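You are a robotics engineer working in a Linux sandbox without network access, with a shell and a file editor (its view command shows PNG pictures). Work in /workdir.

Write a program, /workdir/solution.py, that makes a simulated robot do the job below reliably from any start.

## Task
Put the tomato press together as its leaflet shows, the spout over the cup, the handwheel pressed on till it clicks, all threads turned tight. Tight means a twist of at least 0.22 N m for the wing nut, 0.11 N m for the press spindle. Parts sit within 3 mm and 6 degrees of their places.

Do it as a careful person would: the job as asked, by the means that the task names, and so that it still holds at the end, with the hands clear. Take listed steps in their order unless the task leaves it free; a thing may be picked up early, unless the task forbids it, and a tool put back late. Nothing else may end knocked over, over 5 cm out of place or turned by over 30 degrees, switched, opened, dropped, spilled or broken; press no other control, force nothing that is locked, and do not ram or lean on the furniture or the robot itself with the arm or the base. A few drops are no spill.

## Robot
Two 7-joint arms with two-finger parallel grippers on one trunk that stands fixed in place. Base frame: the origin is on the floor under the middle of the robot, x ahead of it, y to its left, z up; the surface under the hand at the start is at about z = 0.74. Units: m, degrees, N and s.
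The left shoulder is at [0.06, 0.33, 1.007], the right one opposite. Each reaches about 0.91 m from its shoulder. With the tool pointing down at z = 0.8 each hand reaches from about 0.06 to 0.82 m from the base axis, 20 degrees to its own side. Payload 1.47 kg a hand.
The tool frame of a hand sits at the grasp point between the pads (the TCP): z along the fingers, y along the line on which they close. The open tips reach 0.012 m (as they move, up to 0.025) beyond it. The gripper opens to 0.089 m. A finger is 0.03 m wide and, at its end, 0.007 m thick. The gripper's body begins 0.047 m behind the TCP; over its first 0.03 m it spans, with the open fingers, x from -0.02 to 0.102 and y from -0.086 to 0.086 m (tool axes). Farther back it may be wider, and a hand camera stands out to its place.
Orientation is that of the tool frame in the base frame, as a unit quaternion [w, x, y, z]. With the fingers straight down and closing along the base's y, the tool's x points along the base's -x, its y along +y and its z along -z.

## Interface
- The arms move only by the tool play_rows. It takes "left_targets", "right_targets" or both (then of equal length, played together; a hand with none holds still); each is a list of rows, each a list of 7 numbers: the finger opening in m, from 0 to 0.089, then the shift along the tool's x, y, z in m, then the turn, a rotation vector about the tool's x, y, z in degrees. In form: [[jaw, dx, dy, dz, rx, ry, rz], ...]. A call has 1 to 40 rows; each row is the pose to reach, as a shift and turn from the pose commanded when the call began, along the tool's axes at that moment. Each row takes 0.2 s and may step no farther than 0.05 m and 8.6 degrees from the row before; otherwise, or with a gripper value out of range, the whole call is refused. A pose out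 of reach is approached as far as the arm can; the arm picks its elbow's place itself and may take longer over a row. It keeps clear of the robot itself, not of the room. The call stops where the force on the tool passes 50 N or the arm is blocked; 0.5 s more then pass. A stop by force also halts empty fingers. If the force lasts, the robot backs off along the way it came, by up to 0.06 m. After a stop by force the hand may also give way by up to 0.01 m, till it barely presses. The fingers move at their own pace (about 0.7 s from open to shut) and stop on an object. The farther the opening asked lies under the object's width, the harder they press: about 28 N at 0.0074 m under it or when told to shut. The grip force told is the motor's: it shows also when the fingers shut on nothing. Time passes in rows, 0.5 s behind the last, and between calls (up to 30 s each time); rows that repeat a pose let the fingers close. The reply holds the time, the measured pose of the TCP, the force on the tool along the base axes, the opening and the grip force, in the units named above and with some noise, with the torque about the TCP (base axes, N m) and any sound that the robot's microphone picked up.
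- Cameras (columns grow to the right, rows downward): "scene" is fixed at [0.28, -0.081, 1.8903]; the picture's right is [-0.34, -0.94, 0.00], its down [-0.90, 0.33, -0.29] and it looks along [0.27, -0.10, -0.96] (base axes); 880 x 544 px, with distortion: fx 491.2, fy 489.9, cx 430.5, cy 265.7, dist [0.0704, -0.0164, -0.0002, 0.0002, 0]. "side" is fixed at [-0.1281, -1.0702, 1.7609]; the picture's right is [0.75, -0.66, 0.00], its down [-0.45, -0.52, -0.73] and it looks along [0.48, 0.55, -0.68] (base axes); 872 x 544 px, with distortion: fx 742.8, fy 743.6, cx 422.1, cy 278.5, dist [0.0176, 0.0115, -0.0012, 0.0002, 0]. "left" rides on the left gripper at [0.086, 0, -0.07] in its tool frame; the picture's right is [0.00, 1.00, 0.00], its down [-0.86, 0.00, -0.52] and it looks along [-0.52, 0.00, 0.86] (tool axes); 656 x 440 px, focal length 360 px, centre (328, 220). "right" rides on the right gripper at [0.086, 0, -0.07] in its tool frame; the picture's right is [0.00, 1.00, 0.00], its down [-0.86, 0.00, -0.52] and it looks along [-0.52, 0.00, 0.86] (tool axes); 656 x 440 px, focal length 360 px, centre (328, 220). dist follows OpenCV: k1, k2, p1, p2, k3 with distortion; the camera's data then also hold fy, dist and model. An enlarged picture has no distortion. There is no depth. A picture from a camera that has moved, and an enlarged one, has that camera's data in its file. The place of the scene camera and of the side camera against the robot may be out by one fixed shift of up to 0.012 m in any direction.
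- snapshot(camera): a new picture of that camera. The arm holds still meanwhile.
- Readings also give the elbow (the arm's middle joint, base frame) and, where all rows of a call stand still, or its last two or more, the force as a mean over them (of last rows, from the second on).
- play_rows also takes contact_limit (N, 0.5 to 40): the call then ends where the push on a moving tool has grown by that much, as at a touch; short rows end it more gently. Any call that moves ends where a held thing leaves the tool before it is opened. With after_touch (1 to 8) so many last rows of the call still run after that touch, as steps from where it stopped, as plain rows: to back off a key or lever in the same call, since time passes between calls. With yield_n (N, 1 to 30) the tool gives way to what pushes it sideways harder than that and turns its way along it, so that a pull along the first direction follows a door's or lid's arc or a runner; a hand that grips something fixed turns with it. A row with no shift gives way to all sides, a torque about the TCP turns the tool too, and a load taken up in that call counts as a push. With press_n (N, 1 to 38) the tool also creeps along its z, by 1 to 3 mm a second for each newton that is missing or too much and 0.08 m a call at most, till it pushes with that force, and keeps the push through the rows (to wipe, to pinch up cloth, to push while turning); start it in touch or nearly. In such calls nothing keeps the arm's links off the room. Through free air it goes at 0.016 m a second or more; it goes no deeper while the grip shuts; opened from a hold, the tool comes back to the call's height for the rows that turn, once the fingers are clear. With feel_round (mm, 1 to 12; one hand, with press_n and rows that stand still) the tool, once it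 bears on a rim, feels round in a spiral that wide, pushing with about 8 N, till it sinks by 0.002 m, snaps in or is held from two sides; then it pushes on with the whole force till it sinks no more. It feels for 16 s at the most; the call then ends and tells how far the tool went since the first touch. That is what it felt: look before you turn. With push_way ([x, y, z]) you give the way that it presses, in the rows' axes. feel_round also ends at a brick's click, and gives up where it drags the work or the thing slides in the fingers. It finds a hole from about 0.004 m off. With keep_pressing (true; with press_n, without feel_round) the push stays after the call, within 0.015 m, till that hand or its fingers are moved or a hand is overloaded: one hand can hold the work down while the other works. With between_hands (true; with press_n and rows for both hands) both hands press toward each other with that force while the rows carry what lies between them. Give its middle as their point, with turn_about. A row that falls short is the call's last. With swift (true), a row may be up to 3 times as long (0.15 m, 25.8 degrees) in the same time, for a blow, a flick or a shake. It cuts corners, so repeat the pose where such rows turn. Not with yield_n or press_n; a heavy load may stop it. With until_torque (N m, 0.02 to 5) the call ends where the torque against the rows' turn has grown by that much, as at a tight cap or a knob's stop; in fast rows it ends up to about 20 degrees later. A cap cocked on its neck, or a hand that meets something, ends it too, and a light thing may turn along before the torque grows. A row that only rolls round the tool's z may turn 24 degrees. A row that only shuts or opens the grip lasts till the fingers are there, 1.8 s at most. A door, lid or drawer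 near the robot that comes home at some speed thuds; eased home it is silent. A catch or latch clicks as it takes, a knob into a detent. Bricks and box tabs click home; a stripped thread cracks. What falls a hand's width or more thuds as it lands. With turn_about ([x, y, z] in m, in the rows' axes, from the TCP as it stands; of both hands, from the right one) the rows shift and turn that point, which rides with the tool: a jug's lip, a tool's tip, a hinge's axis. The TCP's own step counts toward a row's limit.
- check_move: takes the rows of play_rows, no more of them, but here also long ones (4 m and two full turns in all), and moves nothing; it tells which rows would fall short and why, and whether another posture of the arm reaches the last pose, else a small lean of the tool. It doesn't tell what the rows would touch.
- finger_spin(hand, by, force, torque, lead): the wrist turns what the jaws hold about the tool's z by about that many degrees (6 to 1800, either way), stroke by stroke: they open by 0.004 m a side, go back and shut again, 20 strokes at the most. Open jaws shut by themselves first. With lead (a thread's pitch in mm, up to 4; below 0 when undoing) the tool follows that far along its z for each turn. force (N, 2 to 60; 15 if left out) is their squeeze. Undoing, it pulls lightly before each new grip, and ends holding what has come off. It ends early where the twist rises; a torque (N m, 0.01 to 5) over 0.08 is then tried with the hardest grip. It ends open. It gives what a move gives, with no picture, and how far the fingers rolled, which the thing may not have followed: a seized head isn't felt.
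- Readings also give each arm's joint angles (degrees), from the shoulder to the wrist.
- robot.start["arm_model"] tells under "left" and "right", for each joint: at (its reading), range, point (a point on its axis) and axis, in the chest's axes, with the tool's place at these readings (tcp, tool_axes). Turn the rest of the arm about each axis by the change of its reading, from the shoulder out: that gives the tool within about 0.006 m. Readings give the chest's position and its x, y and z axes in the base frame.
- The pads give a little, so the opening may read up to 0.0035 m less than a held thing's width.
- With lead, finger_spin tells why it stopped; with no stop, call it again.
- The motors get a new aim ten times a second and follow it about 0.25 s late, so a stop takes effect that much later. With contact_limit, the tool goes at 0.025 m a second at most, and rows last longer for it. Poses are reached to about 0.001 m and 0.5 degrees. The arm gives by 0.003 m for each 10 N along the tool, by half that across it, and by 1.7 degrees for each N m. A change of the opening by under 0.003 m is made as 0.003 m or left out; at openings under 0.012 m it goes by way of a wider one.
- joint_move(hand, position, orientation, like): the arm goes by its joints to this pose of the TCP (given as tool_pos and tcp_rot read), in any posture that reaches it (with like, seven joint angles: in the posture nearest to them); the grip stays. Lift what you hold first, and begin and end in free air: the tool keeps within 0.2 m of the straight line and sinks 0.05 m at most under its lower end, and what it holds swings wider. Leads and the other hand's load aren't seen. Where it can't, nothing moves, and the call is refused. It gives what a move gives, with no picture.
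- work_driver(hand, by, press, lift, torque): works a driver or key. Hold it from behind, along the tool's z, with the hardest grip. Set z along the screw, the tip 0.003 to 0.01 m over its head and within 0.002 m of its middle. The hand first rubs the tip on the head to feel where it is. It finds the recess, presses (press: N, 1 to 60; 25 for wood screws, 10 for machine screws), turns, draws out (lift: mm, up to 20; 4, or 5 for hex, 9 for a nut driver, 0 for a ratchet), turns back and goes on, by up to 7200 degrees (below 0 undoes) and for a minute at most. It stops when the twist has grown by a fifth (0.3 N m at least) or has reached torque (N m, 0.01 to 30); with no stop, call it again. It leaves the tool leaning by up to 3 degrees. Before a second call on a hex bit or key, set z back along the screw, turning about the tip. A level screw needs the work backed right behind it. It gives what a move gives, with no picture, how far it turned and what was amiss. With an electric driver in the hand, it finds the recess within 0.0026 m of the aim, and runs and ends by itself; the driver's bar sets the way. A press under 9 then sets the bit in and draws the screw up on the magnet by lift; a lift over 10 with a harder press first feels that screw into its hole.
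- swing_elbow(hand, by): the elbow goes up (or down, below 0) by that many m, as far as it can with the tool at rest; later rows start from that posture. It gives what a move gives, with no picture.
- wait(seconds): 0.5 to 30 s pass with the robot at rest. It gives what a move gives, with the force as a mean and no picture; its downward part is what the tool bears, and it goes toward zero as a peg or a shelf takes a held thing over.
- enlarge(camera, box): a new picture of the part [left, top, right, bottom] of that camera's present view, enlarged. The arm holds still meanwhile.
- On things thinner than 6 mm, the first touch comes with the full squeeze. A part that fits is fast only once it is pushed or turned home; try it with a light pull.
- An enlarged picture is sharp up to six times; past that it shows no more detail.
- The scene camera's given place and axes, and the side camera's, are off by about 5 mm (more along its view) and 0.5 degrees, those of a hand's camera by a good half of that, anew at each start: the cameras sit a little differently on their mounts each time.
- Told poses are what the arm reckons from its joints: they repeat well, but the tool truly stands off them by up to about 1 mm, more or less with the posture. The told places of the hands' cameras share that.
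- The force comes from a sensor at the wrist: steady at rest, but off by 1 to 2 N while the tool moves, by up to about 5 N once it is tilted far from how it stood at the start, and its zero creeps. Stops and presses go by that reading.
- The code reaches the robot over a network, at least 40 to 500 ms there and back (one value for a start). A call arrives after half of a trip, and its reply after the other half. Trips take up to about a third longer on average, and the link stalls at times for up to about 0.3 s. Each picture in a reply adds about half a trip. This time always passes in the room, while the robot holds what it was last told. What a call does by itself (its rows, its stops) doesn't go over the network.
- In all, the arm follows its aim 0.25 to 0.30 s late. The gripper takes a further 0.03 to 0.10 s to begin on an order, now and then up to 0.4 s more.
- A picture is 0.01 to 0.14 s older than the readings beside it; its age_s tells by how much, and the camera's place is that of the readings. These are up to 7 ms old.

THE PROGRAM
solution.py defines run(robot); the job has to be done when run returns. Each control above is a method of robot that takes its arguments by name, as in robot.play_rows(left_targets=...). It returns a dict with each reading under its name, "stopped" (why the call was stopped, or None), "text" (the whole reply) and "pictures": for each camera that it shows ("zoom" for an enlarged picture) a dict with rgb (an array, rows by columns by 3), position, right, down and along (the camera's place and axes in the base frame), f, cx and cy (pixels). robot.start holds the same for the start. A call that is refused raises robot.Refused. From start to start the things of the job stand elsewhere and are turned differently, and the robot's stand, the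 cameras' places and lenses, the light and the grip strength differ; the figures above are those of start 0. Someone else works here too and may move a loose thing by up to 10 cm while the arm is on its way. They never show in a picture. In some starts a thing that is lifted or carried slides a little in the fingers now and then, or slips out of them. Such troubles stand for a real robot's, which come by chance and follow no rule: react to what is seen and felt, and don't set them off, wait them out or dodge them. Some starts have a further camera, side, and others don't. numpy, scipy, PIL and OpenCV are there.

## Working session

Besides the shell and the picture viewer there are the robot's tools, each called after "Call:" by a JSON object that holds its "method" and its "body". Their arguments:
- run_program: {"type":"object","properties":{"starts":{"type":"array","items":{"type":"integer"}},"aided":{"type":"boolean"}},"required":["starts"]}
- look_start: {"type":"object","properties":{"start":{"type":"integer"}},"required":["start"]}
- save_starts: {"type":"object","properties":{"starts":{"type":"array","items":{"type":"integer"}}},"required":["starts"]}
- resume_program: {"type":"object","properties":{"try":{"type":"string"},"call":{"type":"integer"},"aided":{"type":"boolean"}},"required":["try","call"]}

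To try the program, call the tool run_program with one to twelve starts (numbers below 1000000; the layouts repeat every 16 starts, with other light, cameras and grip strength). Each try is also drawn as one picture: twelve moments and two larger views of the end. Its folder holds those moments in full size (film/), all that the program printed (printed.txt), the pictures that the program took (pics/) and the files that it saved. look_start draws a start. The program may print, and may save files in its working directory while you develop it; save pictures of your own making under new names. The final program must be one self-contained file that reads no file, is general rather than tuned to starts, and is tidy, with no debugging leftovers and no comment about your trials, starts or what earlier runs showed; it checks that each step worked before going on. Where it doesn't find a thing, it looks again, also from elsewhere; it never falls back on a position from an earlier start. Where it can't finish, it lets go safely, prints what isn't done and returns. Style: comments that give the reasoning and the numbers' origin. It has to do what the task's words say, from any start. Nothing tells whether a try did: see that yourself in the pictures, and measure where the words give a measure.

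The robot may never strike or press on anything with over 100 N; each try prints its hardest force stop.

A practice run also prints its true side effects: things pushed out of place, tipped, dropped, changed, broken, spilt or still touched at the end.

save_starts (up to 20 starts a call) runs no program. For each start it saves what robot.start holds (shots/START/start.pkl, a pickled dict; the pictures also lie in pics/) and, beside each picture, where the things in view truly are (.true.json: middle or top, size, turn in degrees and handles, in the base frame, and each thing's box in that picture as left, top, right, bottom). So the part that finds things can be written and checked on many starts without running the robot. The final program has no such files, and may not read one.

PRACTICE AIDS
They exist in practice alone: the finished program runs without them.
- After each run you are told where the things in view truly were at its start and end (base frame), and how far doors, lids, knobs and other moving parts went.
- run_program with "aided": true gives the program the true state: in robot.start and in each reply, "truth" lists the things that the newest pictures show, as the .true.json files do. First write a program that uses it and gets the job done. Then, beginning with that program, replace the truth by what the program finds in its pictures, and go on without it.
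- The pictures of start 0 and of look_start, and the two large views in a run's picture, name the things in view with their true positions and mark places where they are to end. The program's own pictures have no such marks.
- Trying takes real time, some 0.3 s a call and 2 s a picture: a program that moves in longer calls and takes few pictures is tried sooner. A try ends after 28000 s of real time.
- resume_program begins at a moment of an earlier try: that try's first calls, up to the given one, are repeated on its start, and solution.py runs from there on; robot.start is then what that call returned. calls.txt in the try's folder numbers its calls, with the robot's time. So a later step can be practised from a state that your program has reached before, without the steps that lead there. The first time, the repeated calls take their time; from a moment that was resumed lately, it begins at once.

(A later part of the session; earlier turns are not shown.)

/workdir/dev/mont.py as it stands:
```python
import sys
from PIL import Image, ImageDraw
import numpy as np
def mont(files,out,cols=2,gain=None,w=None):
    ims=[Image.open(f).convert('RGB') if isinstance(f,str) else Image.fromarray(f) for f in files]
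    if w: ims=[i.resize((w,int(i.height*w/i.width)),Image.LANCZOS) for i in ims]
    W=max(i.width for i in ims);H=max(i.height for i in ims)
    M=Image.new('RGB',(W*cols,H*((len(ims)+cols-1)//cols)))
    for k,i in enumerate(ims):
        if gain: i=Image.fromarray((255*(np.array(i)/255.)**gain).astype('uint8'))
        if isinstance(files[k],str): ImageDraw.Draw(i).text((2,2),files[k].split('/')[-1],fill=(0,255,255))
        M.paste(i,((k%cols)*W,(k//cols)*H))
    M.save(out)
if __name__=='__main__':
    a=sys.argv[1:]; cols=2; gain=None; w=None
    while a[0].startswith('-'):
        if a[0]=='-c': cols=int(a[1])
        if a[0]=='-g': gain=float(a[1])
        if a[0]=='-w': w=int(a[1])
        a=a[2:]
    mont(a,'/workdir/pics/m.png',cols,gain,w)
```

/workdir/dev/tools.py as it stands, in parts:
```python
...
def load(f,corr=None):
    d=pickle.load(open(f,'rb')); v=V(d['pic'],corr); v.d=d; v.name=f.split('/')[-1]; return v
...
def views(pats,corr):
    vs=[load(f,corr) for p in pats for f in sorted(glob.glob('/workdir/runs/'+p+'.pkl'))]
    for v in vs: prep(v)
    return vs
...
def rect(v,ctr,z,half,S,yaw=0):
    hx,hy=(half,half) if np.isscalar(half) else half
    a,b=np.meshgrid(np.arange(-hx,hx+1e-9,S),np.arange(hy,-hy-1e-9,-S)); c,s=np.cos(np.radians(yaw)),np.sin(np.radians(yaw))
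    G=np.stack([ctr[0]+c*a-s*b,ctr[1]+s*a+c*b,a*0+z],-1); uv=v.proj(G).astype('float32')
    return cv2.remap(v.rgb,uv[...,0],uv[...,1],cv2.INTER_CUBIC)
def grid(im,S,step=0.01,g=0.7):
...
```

Call:
{"method": "run_program", "body": {"starts": [16,17,18,19,22,23,25,28], "aided": true}}

```text
start 16: the program ran to its end; ended at 111 s after 88 calls; force stops 0; side effects: none; picture: runs/010_start16/film.png
truly, at the start (base frame, m): juice cup middle [0.377, -0.172, 0.77], turned -100.0 degrees; seed sieve middle [0.334, -0.008, 0.75], turned 148.0 degrees; juice pan middle [0.668, 0.023, 0.751], turned -88.0 degrees; drain tray middle [0.533, 0.236, 0.749], turned 77.0 degrees; press basket middle [0.52, -0.435, 0.776], turned -90.0 degrees; pressing plate middle [0.637, -0.428, 0.781], turned -88.0 degrees; thrust pad middle [0.423, -0.369, 0.749], turned -40.0 degrees; spacer tube middle [0.561, -0.547, 0.814], turned -90.0 degrees; washer middle [0.491, -0.547, 0.772], turned -90.0 degrees; spacer tube middle [0.618, -0.547, 0.814], turned -90.0 degrees; washer middle [0.491, -0.601, 0.772], turned -90.0 degrees; crossbeam middle [0.731, -0.235, 0.748], turned -86.0 degrees; wing nut middle [0.901, -0.425, 0.751], turned 175.0 degrees; wing nut middle [0.866, -0.474, 0.751], turned 166.0 degrees; press spindle middle [0.512, -0.721, 0.753], turned -140.0 degrees; handwheel middle [0.759, -0.462, 0.754], turned -101.0 degrees
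truly, at the end (base frame, m): juice cup middle [0.377, -0.172, 0.77], turned -100.0 degrees; seed sieve middle [0.334, -0.008, 0.75], turned 148.0 degrees; juice pan middle [0.668, 0.023, 0.751], turned -88.0 degrees; drain tray middle [0.533, 0.236, 0.749], turned 77.0 degrees; press basket middle [0.52, -0.435, 0.776], turned -90.0 degrees; pressing plate middle [0.637, -0.428, 0.781], turned -88.0 degrees; thrust pad middle [0.423, -0.369, 0.749], turned -40.0 degrees; spacer tube middle [0.561, -0.547, 0.814], turned -90.0 degrees; washer middle [0.491, -0.547, 0.772], turned -90.0 degrees; spacer tube middle [0.618, -0.547, 0.814], turned -90.0 degrees; washer middle [0.491, -0.601, 0.772], turned -90.0 degrees; crossbeam middle [0.731, -0.235, 0.748], turned -86.0 degrees; wing nut middle [0.901, -0.425, 0.751], turned 175.0 degrees; wing nut middle [0.866, -0.474, 0.751], turned 166.0 degrees; press spindle middle [0.512, -0.721, 0.753], turned -140.0 degrees; handwheel middle [0.759, -0.462, 0.754], turned -101.0 degrees

start 17: the program ran to its end; ended at 107 s after 100 calls; force stops 0; side effects: none; picture: runs/010_start17/film.png
truly, at the start (base frame, m): juice cup middle [0.408, 0.094, 0.77], turned -50.0 degrees; seed sieve middle [0.513, 0.343, 0.75], turned -124.0 degrees; juice pan middle [0.669, 0.264, 0.751], turned -89.0 degrees; drain tray middle [0.709, 0.49, 0.749], turned 25.0 degrees; press basket middle [0.564, -0.186, 0.776], turned 10.0 degrees; pressing plate middle [0.697, -0.19, 0.781], turned -80.0 degrees; thrust pad middle [0.712, -0.423, 0.749], turned -118.0 degrees; spacer tube middle [0.662, -0.294, 0.814], turned -93.0 degrees; washer middle [0.592, -0.291, 0.772], turned -93.0 degrees; spacer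 tube middle [0.719, -0.298, 0.814], turned -93.0 degrees; washer middle [0.589, -0.345, 0.772], turned -93.0 degrees; crossbeam middle [0.759, 0.005, 0.748], turned 91.0 degrees; wing nut middle [0.444, -0.26, 0.751], turned 19.0 degrees; wing nut middle [0.912, -0.193, 0.751], turned -151.0 degrees; press spindle middle [0.583, -0.455, 0.753], turned -79.0 degrees; handwheel middle [0.814, -0.199, 0.754], turned -91.0 degrees
truly, at the end (base frame, m): juice cup middle [0.408, 0.094, 0.77], turned -50.0 degrees; seed sieve middle [0.513, 0.343, 0.75], turned -124.0 degrees; juice pan middle [0.669, 0.264, 0.751], turned -89.0 degrees; drain tray middle [0.709, 0.49, 0.749], turned 25.0 degrees; press basket middle [0.564, -0.186, 0.776], turned 10.0 degrees; pressing plate middle [0.697, -0.19, 0.781], turned -80.0 degrees; thrust pad middle [0.712, -0.423, 0.749], turned -118.0 degrees; spacer tube middle [0.662, -0.294, 0.814], turned -93.0 degrees; washer middle [0.592, -0.291, 0.772], turned -93.0 degrees; spacer tube middle [0.719, -0.298, 0.814], turned -93.0 degrees; washer middle [0.589, -0.345, 0.772], turned -93.0 degrees; crossbeam middle [0.759, 0.005, 0.748], turned 91.0 degrees; wing nut middle [0.444, -0.26, 0.751], turned 19.0 degrees; wing nut middle [0.912, -0.193, 0.751], turned -151.0 degrees; press spindle middle [0.583, -0.455, 0.753], turned -79.0 degrees; handwheel middle [0.814, -0.199, 0.754], turned -91.0 degrees

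start 18: the program ran to its end; ended at 103 s after 88 calls; force stops 0; side effects: none; picture: runs/010_start18/film.png
truly, at the start (base frame, m): juice cup middle [0.384, -0.234, 0.77], turned -32.0 degrees; seed sieve middle [0.456, 0.059, 0.75], turned -142.0 degrees; juice pan middle [0.609, 0.039, 0.751], turned -86.0 degrees; drain tray middle [0.477, 0.261, 0.749], turned 94.0 degrees; press basket middle [0.526, -0.433, 0.776], turned -90.0 degrees; pressing plate middle [0.643, -0.436, 0.781], turned -89.0 degrees; thrust pad middle [0.407, -0.506, 0.749], turned 10.0 degrees; spacer tube middle [0.608, -0.558, 0.814], turned -80.0 degrees; washer middle [0.539, -0.57, 0.772], turned -80.0 degrees; spacer tube middle [0.664, -0.549, 0.814], turned -80.0 degrees; washer middle [0.548, -0.624, 0.772], turned -80.0 degrees; crossbeam middle [0.744, -0.281, 0.748], turned -94.0 degrees; wing nut middle [0.769, -0.457, 0.751], turned 72.0 degrees; wing nut middle [0.415, -0.597, 0.751], turned 177.0 degrees; press spindle middle [0.362, -0.334, 0.753], turned 104.0 degrees; handwheel middle [0.905, -0.504, 0.754], turned 138.0 degrees
truly, at the end (base frame, m): juice cup middle [0.384, -0.234, 0.77], turned -32.0 degrees; seed sieve middle [0.456, 0.059, 0.75], turned -142.0 degrees; juice pan middle [0.609, 0.039, 0.751], turned -86.0 degrees; drain tray middle [0.477, 0.261, 0.749], turned 94.0 degrees; press basket middle [0.526, -0.433, 0.776], turned -90.0 degrees; pressing plate middle [0.643, -0.436, 0.781], turned -89.0 degrees; thrust pad middle [0.407, -0.506, 0.749], turned 10.0 degrees; spacer tube middle [0.608, -0.558, 0.814], turned -80.0 degrees; washer middle [0.539, -0.57, 0.772], turned -80.0 degrees; spacer tube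 middle [0.664, -0.549, 0.814], turned -80.0 degrees; washer middle [0.548, -0.624, 0.772], turned -80.0 degrees; crossbeam middle [0.744, -0.281, 0.748], turned -94.0 degrees; wing nut middle [0.769, -0.457, 0.751], turned 72.0 degrees; wing nut middle [0.415, -0.597, 0.751], turned 177.0 degrees; press spindle middle [0.362, -0.334, 0.753], turned 104.0 degrees; handwheel middle [0.905, -0.504, 0.754], turned 138.0 degrees

start 19: the program ran to its end; ended at 92 s after 88 calls; force stops 1, the hardest at 50 N; side effects: none; picture: runs/010_start19/film.png
truly, at the start (base frame, m): juice cup middle [0.449, -0.041, 0.77], turned -151.0 degrees; seed sieve middle [0.472, 0.054, 0.75], turned -93.0 degrees; juice pan middle [0.713, 0.177, 0.751], turned -89.0 degrees; drain tray middle [0.651, 0.387, 0.749], turned -57.0 degrees; press basket middle [0.423, -0.273, 0.776], turned -169.0 degrees; pressing plate middle [0.778, -0.297, 0.781], turned -88.0 degrees; thrust pad middle [0.608, -0.351, 0.749], turned 37.0 degrees; spacer tube middle [0.627, -0.406, 0.814], turned -92.0 degrees; washer middle [0.557, -0.404, 0.772], turned -92.0 degrees; spacer tube middle [0.684, -0.407, 0.814], turned -92.0 degrees; washer middle [0.556, -0.458, 0.772], turned -92.0 degrees; crossbeam middle [0.791, -0.068, 0.748], turned -85.0 degrees; wing nut middle [0.665, -0.293, 0.751], turned 105.0 degrees; wing nut middle [0.653, -0.567, 0.751], turned -116.0 degrees; press spindle middle [0.786, -0.482, 0.753], turned -160.0 degrees; handwheel middle [0.86, -0.436, 0.754], turned 21.0 degrees
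truly, at the end (base frame, m): juice cup middle [0.449, -0.041, 0.77], turned -151.0 degrees; seed sieve middle [0.472, 0.054, 0.75], turned -93.0 degrees; juice pan middle [0.713, 0.177, 0.751], turned -89.0 degrees; drain tray middle [0.651, 0.387, 0.749], turned -57.0 degrees; press basket middle [0.423, -0.273, 0.776], turned -169.0 degrees; pressing plate middle [0.778, -0.297, 0.781], turned -88.0 degrees; thrust pad middle [0.608, -0.351, 0.749], turned 37.0 degrees; spacer tube middle [0.627, -0.406, 0.814], turned -92.0 degrees; washer middle [0.557, -0.404, 0.772], turned -92.0 degrees; spacer tube middle [0.684, -0.407, 0.814], turned -92.0 degrees; washer middle [0.556, -0.458, 0.772], turned -92.0 degrees; crossbeam middle [0.791, -0.068, 0.748], turned -85.0 degrees; wing nut middle [0.665, -0.293, 0.751], turned 105.0 degrees; wing nut middle [0.653, -0.567, 0.751], turned -116.0 degrees; press spindle middle [0.786, -0.482, 0.753], turned -160.0 degrees; handwheel middle [0.86, -0.436, 0.754], turned 21.0 degrees

start 22: the program ran to its end; ended at 152 s after 100 calls; force stops 0; side effects: none; picture: runs/010_start22/film.png
truly, at the start (base frame, m): juice cup middle [0.402, 0.071, 0.77], turned 27.0 degrees; seed sieve middle [0.431, 0.228, 0.75], turned -98.0 degrees; juice pan middle [0.68, 0.28, 0.751], turned 1.0 degrees; drain tray middle [0.412, 0.476, 0.749], turned 142.0 degrees; press basket middle [0.397, -0.108, 0.776], turned 61.0 degrees; pressing plate middle [0.585, -0.181, 0.781], turned -83.0 degrees; thrust pad middle [0.676, -0.445, 0.749], turned 161.0 degrees; spacer tube middle [0.64, -0.306, 0.814], turned -84.0 degrees; washer middle [0.571, -0.313, 0.772], turned -84.0 degrees; spacer tube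 middle [0.697, -0.3, 0.814], turned -84.0 degrees; washer middle [0.576, -0.367, 0.772], turned -84.0 degrees; crossbeam middle [0.784, 0.057, 0.748], turned -88.0 degrees; wing nut middle [0.354, -0.226, 0.751], turned -48.0 degrees; wing nut middle [0.484, -0.227, 0.751], turned 90.0 degrees; press spindle middle [0.738, -0.174, 0.753], turned 77.0 degrees; handwheel middle [0.901, -0.221, 0.754], turned 18.0 degrees
truly, at the end (base frame, m): juice cup middle [0.402, 0.071, 0.77], turned 27.0 degrees; seed sieve middle [0.431, 0.228, 0.75], turned -98.0 degrees; juice pan middle [0.68, 0.28, 0.751], turned 1.0 degrees; drain tray middle [0.412, 0.476, 0.749], turned 142.0 degrees; press basket middle [0.397, -0.108, 0.776], turned 61.0 degrees; pressing plate middle [0.585, -0.181, 0.781], turned -83.0 degrees; thrust pad middle [0.676, -0.445, 0.749], turned 161.0 degrees; spacer tube middle [0.64, -0.306, 0.814], turned -84.0 degrees; washer middle [0.571, -0.313, 0.772], turned -84.0 degrees; spacer tube middle [0.697, -0.3, 0.814], turned -84.0 degrees; washer middle [0.576, -0.367, 0.772], turned -84.0 degrees; crossbeam middle [0.784, 0.057, 0.748], turned -88.0 degrees; wing nut middle [0.354, -0.226, 0.751], turned -48.0 degrees; wing nut middle [0.484, -0.227, 0.751], turned 90.0 degrees; press spindle middle [0.738, -0.174, 0.753], turned 77.0 degrees; handwheel middle [0.901, -0.221, 0.754], turned 18.0 degrees

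start 23: the program ran to its end; ended at 142 s after 100 calls; force stops 0; side effects: none; picture: runs/010_start23/film.png
truly, at the start (base frame, m): juice cup middle [0.51, 0.262, 0.77], turned -22.0 degrees; seed sieve middle [0.731, 0.445, 0.75], turned 144.0 degrees; juice pan middle [0.733, 0.267, 0.751], turned -86.0 degrees; drain tray middle [0.486, 0.47, 0.749], turned -180.0 degrees; press basket middle [0.568, -0.186, 0.776], turned -97.0 degrees; pressing plate middle [0.766, -0.182, 0.781], turned -98.0 degrees; thrust pad middle [0.724, -0.454, 0.749], turned -57.0 degrees; spacer tube middle [0.648, -0.306, 0.814], turned -83.0 degrees; washer middle [0.578, -0.314, 0.772], turned -83.0 degrees; spacer tube middle [0.704, -0.299, 0.814], turned -83.0 degrees; washer middle [0.584, -0.367, 0.772], turned -83.0 degrees; crossbeam middle [0.809, 0.02, 0.748], turned -90.0 degrees; wing nut middle [0.663, -0.181, 0.751], turned -52.0 degrees; wing nut middle [0.62, -0.458, 0.751], turned -92.0 degrees; press spindle middle [0.433, -0.308, 0.753], turned 179.0 degrees; handwheel middle [0.871, -0.336, 0.754], turned 166.0 degrees
truly, at the end (base frame, m): juice cup middle [0.51, 0.262, 0.77], turned -22.0 degrees; seed sieve middle [0.731, 0.445, 0.75], turned 144.0 degrees; juice pan middle [0.733, 0.267, 0.751], turned -86.0 degrees; drain tray middle [0.486, 0.47, 0.749], turned -180.0 degrees; press basket middle [0.568, -0.186, 0.776], turned -97.0 degrees; pressing plate middle [0.766, -0.182, 0.781], turned -98.0 degrees; thrust pad middle [0.724, -0.454, 0.749], turned -57.0 degrees; spacer tube middle [0.648, -0.306, 0.814], turned -83.0 degrees; washer middle [0.578, -0.314, 0.772], turned -83.0 degrees; spacer tube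 middle [0.704, -0.299, 0.814], turned -83.0 degrees; washer middle [0.584, -0.367, 0.772], turned -83.0 degrees; crossbeam middle [0.809, 0.02, 0.748], turned -90.0 degrees; wing nut middle [0.663, -0.181, 0.751], turned -52.0 degrees; wing nut middle [0.62, -0.458, 0.751], turned -92.0 degrees; press spindle middle [0.433, -0.308, 0.753], turned 179.0 degrees; handwheel middle [0.871, -0.336, 0.754], turned 166.0 degrees

start 25: the program ran to its end; ended at 92 s after 88 calls; force stops 0; side effects: none; picture: runs/010_start25/film.png
truly, at the start (base frame, m): juice cup middle [0.476, 0.04, 0.77], turned -82.0 degrees; seed sieve middle [0.634, 0.377, 0.75], turned -175.0 degrees; juice pan middle [0.712, 0.165, 0.751], turned -92.0 degrees; drain tray middle [0.489, 0.264, 0.749], turned -95.0 degrees; press basket middle [0.566, -0.282, 0.776], turned -86.0 degrees; pressing plate middle [0.714, -0.29, 0.781], turned -63.0 degrees; thrust pad middle [0.479, -0.296, 0.749], turned -12.0 degrees; spacer tube middle [0.623, -0.406, 0.814], turned -86.0 degrees; washer middle [0.553, -0.411, 0.772], turned -86.0 degrees; spacer tube middle [0.68, -0.402, 0.814], turned -86.0 degrees; washer middle [0.557, -0.465, 0.772], turned -86.0 degrees; crossbeam middle [0.761, -0.097, 0.748], turned -92.0 degrees; wing nut middle [0.677, -0.545, 0.751], turned -16.0 degrees; wing nut middle [0.519, -0.526, 0.751], turned 174.0 degrees; press spindle middle [0.351, -0.34, 0.753], turned 23.0 degrees; handwheel middle [0.852, -0.468, 0.754], turned 37.0 degrees
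truly, at the end (base frame, m): juice cup middle [0.476, 0.04, 0.77], turned -82.0 degrees; seed sieve middle [0.634, 0.377, 0.75], turned -175.0 degrees; juice pan middle [0.712, 0.165, 0.751], turned -92.0 degrees; drain tray middle [0.489, 0.264, 0.749], turned -95.0 degrees; press basket middle [0.566, -0.282, 0.776], turned -86.0 degrees; pressing plate middle [0.714, -0.29, 0.781], turned -63.0 degrees; thrust pad middle [0.479, -0.296, 0.749], turned -12.0 degrees; spacer tube middle [0.623, -0.406, 0.814], turned -86.0 degrees; washer middle [0.553, -0.411, 0.772], turned -86.0 degrees; spacer tube middle [0.68, -0.402, 0.814], turned -86.0 degrees; washer middle [0.557, -0.465, 0.772], turned -86.0 degrees; crossbeam middle [0.761, -0.097, 0.748], turned -92.0 degrees; wing nut middle [0.677, -0.545, 0.751], turned -16.0 degrees; wing nut middle [0.519, -0.526, 0.751], turned 174.0 degrees; press spindle middle [0.351, -0.34, 0.753], turned 23.0 degrees; handwheel middle [0.852, -0.468, 0.754], turned 37.0 degrees

start 28: the program ran to its end; ended at 97 s after 88 calls; force stops 0; side effects: none; picture: runs/010_start28/film.png
truly, at the start (base frame, m): juice cup middle [0.448, 0.254, 0.77], turned -74.0 degrees; seed sieve middle [0.493, 0.364, 0.75], turned -4.0 degrees; juice pan middle [0.71, 0.369, 0.751], turned -89.0 degrees; drain tray middle [0.524, 0.546, 0.749], turned -16.0 degrees; press basket middle [0.57, -0.085, 0.776], turned -90.0 degrees; pressing plate middle [0.707, -0.083, 0.781], turned -85.0 degrees; thrust pad middle [0.572, -0.294, 0.751], turned -58.0 degrees; spacer tube middle [0.622, -0.219, 0.814], turned -113.0 degrees; washer middle [0.557, -0.192, 0.772], turned -113.0 degrees; spacer tube middle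 [0.674, -0.242, 0.814], turned -113.0 degrees; washer middle [0.536, -0.241, 0.772], turned -113.0 degrees; crossbeam middle [0.794, 0.055, 0.748], turned -90.0 degrees; wing nut middle [0.758, -0.227, 0.751], turned 151.0 degrees; wing nut middle [0.794, -0.302, 0.751], turned 145.0 degrees; press spindle middle [0.475, -0.009, 0.753], turned 37.0 degrees; handwheel middle [0.86, -0.182, 0.754], turned -169.0 degrees
truly, at the end (base frame, m): juice cup middle [0.448, 0.254, 0.77], turned -74.0 degrees; seed sieve middle [0.493, 0.364, 0.75], turned -4.0 degrees; juice pan middle [0.71, 0.369, 0.751], turned -89.0 degrees; drain tray middle [0.524, 0.546, 0.749], turned -16.0 degrees; press basket middle [0.57, -0.085, 0.776], turned -90.0 degrees; pressing plate middle [0.707, -0.083, 0.781], turned -85.0 degrees; thrust pad middle [0.572, -0.294, 0.751], turned -58.0 degrees; spacer tube middle [0.622, -0.219, 0.814], turned -113.0 degrees; washer middle [0.557, -0.192, 0.772], turned -113.0 degrees; spacer tube middle [0.674, -0.242, 0.814], turned -113.0 degrees; washer middle [0.536, -0.241, 0.772], turned -113.0 degrees; crossbeam middle [0.794, 0.055, 0.748], turned -90.0 degrees; wing nut middle [0.758, -0.227, 0.751], turned 151.0 degrees; wing nut middle [0.794, -0.302, 0.751], turned 145.0 degrees; press spindle middle [0.475, -0.009, 0.753], turned 37.0 degrees; handwheel middle [0.86, -0.182, 0.754], turned -169.0 degrees
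```

```bash
cd /workdir; grep -H -E "TOUCH|refused|no posture|stopped" runs/010_*/log.txt | cut -c1-250; grep -n -i -B1 "force" runs/010_start19/calls.txt | head -8 | cut -c1-300; grep cal runs/010_start19/log.txt | tr '\n' ';'
```

```text
runs/010_start16/log.txt:TOUCH right 80.38136013499788 [-0.5, -0.1, 0.9] stopped in row 1 (right hand): the force on the tool changed by as much as was asked; the commanded pose now lies on the row's line, as far along as the tool got
runs/010_start17/log.txt:TOUCH left 80.38136013499788 [0.2, 0.1, 0.6] stopped in row 1 (left hand): the force on the tool changed by as much as was asked; the commanded pose now lies on the row's line, as far along as the tool got
runs/010_start18/log.txt:TOUCH right 79.58136013499781 [0.1, -0.4, 0.4] stopped in row 1 (right hand): the force on the tool changed by as much as was asked; the commanded pose now lies on the row's line, as far along as the tool got
runs/010_start19/log.txt:TOUCH right 81.4813601349979 [0.4, 0.1, 1.0] stopped in row 1 (right hand): the force on the tool passed its limit at 50 N (the readings are from after the stop); the commanded pose is now the measured one
runs/010_start22/log.txt:TOUCH left 80.18136013499795 [-0.3, 0.0, 0.4] stopped in row 1 (left hand): the force on the tool changed by as much as was asked; the commanded pose now lies on the row's line, as far along as the tool got
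runs/010_start23/log.txt:TOUCH left 80.38136013499788 [0.0, 0.2, 0.7] stopped in row 1 (left hand): the force on the tool changed by as much as was asked; the commanded pose now lies on the row's line, as far along as the tool got
runs/010_start25/log.txt:TOUCH right 80.28136013499785 [-0.3, -0.3, 0.5] stopped in row 1 (right hand): the force on the tool changed by as much as was asked; the commanded pose now lies on the row's line, as far along as the tool got
runs/010_start28/log.txt:TOUCH left 78.88136013499776 [-0.4, 0.1, 0.7] stopped in row 1 (left hand): the force on the tool changed by as much as was asked; the commanded pose now lies on the row's line, as far along as the tool got
cal 0 20 [655. -93. 338.];cal 1 0 [ 533. -116.  307.];cal 2 0 [556. -25. 311.];cal 3 0 [632.  30. 307.];cal 4 0 [ 523. -162.  289.];cal 5 0 [673.  55. 289.];cal 0 15 [675. -77. 337.];cal 1 0 [ 607. -199.  307.];cal 2 0 [ 544. -129.  311.];cal 3 0 [542. -36. 307.];cal 4 0 [ 640. -233.  289.];cal 5 0 [543.  12. 289.];
```

```bash
cd /workdir && cat > dev/m2.py <<'E'
import sys; sys.path.insert(0,'/workdir/dev')
from tools import *
from mont import mont
corr=np.load('dev/corr0_right.npy')
def fused(vs,c,z,half,S,yaw=0):
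    ims=np.array([rect(v,c,z,half,S,yaw) for v in vs]).astype(float); ims[ims.sum(-1)==0]=np.nan
    return np.nan_to_num(np.nanmedian(ims,0)).astype('uint8')
vs=views(['004_start0/base?_?'],corr); a=grid(fused(vs,(0.6191-0.04,-0.2347),0.750,(0.14,0.14),0.0004,-0.26),0.0004)
vs=views(['004_start0/rack?_?'],corr); b=grid(fused(vs,(0.55,-0.57),0.762,(0.14,0.14),0.0004),0.0004)
vs=views(['004_start0/spin3_1'],corr); c=grid(rect(vs[0],(0.5115,-0.721),0.754,(0.042,0.042),0.00012,40),0.00012)
vs=views(['005_start0/nut0_0'],corr); d=grid(rect(vs[0],(0.866,-0.474),0.761,(0.042,0.042),0.00012,166),0.00012)
mont([a,b,c,d],'pics/m.png',2)
E
python3 dev/m2.py 2>/dev/null
```

```text
(no output)
```

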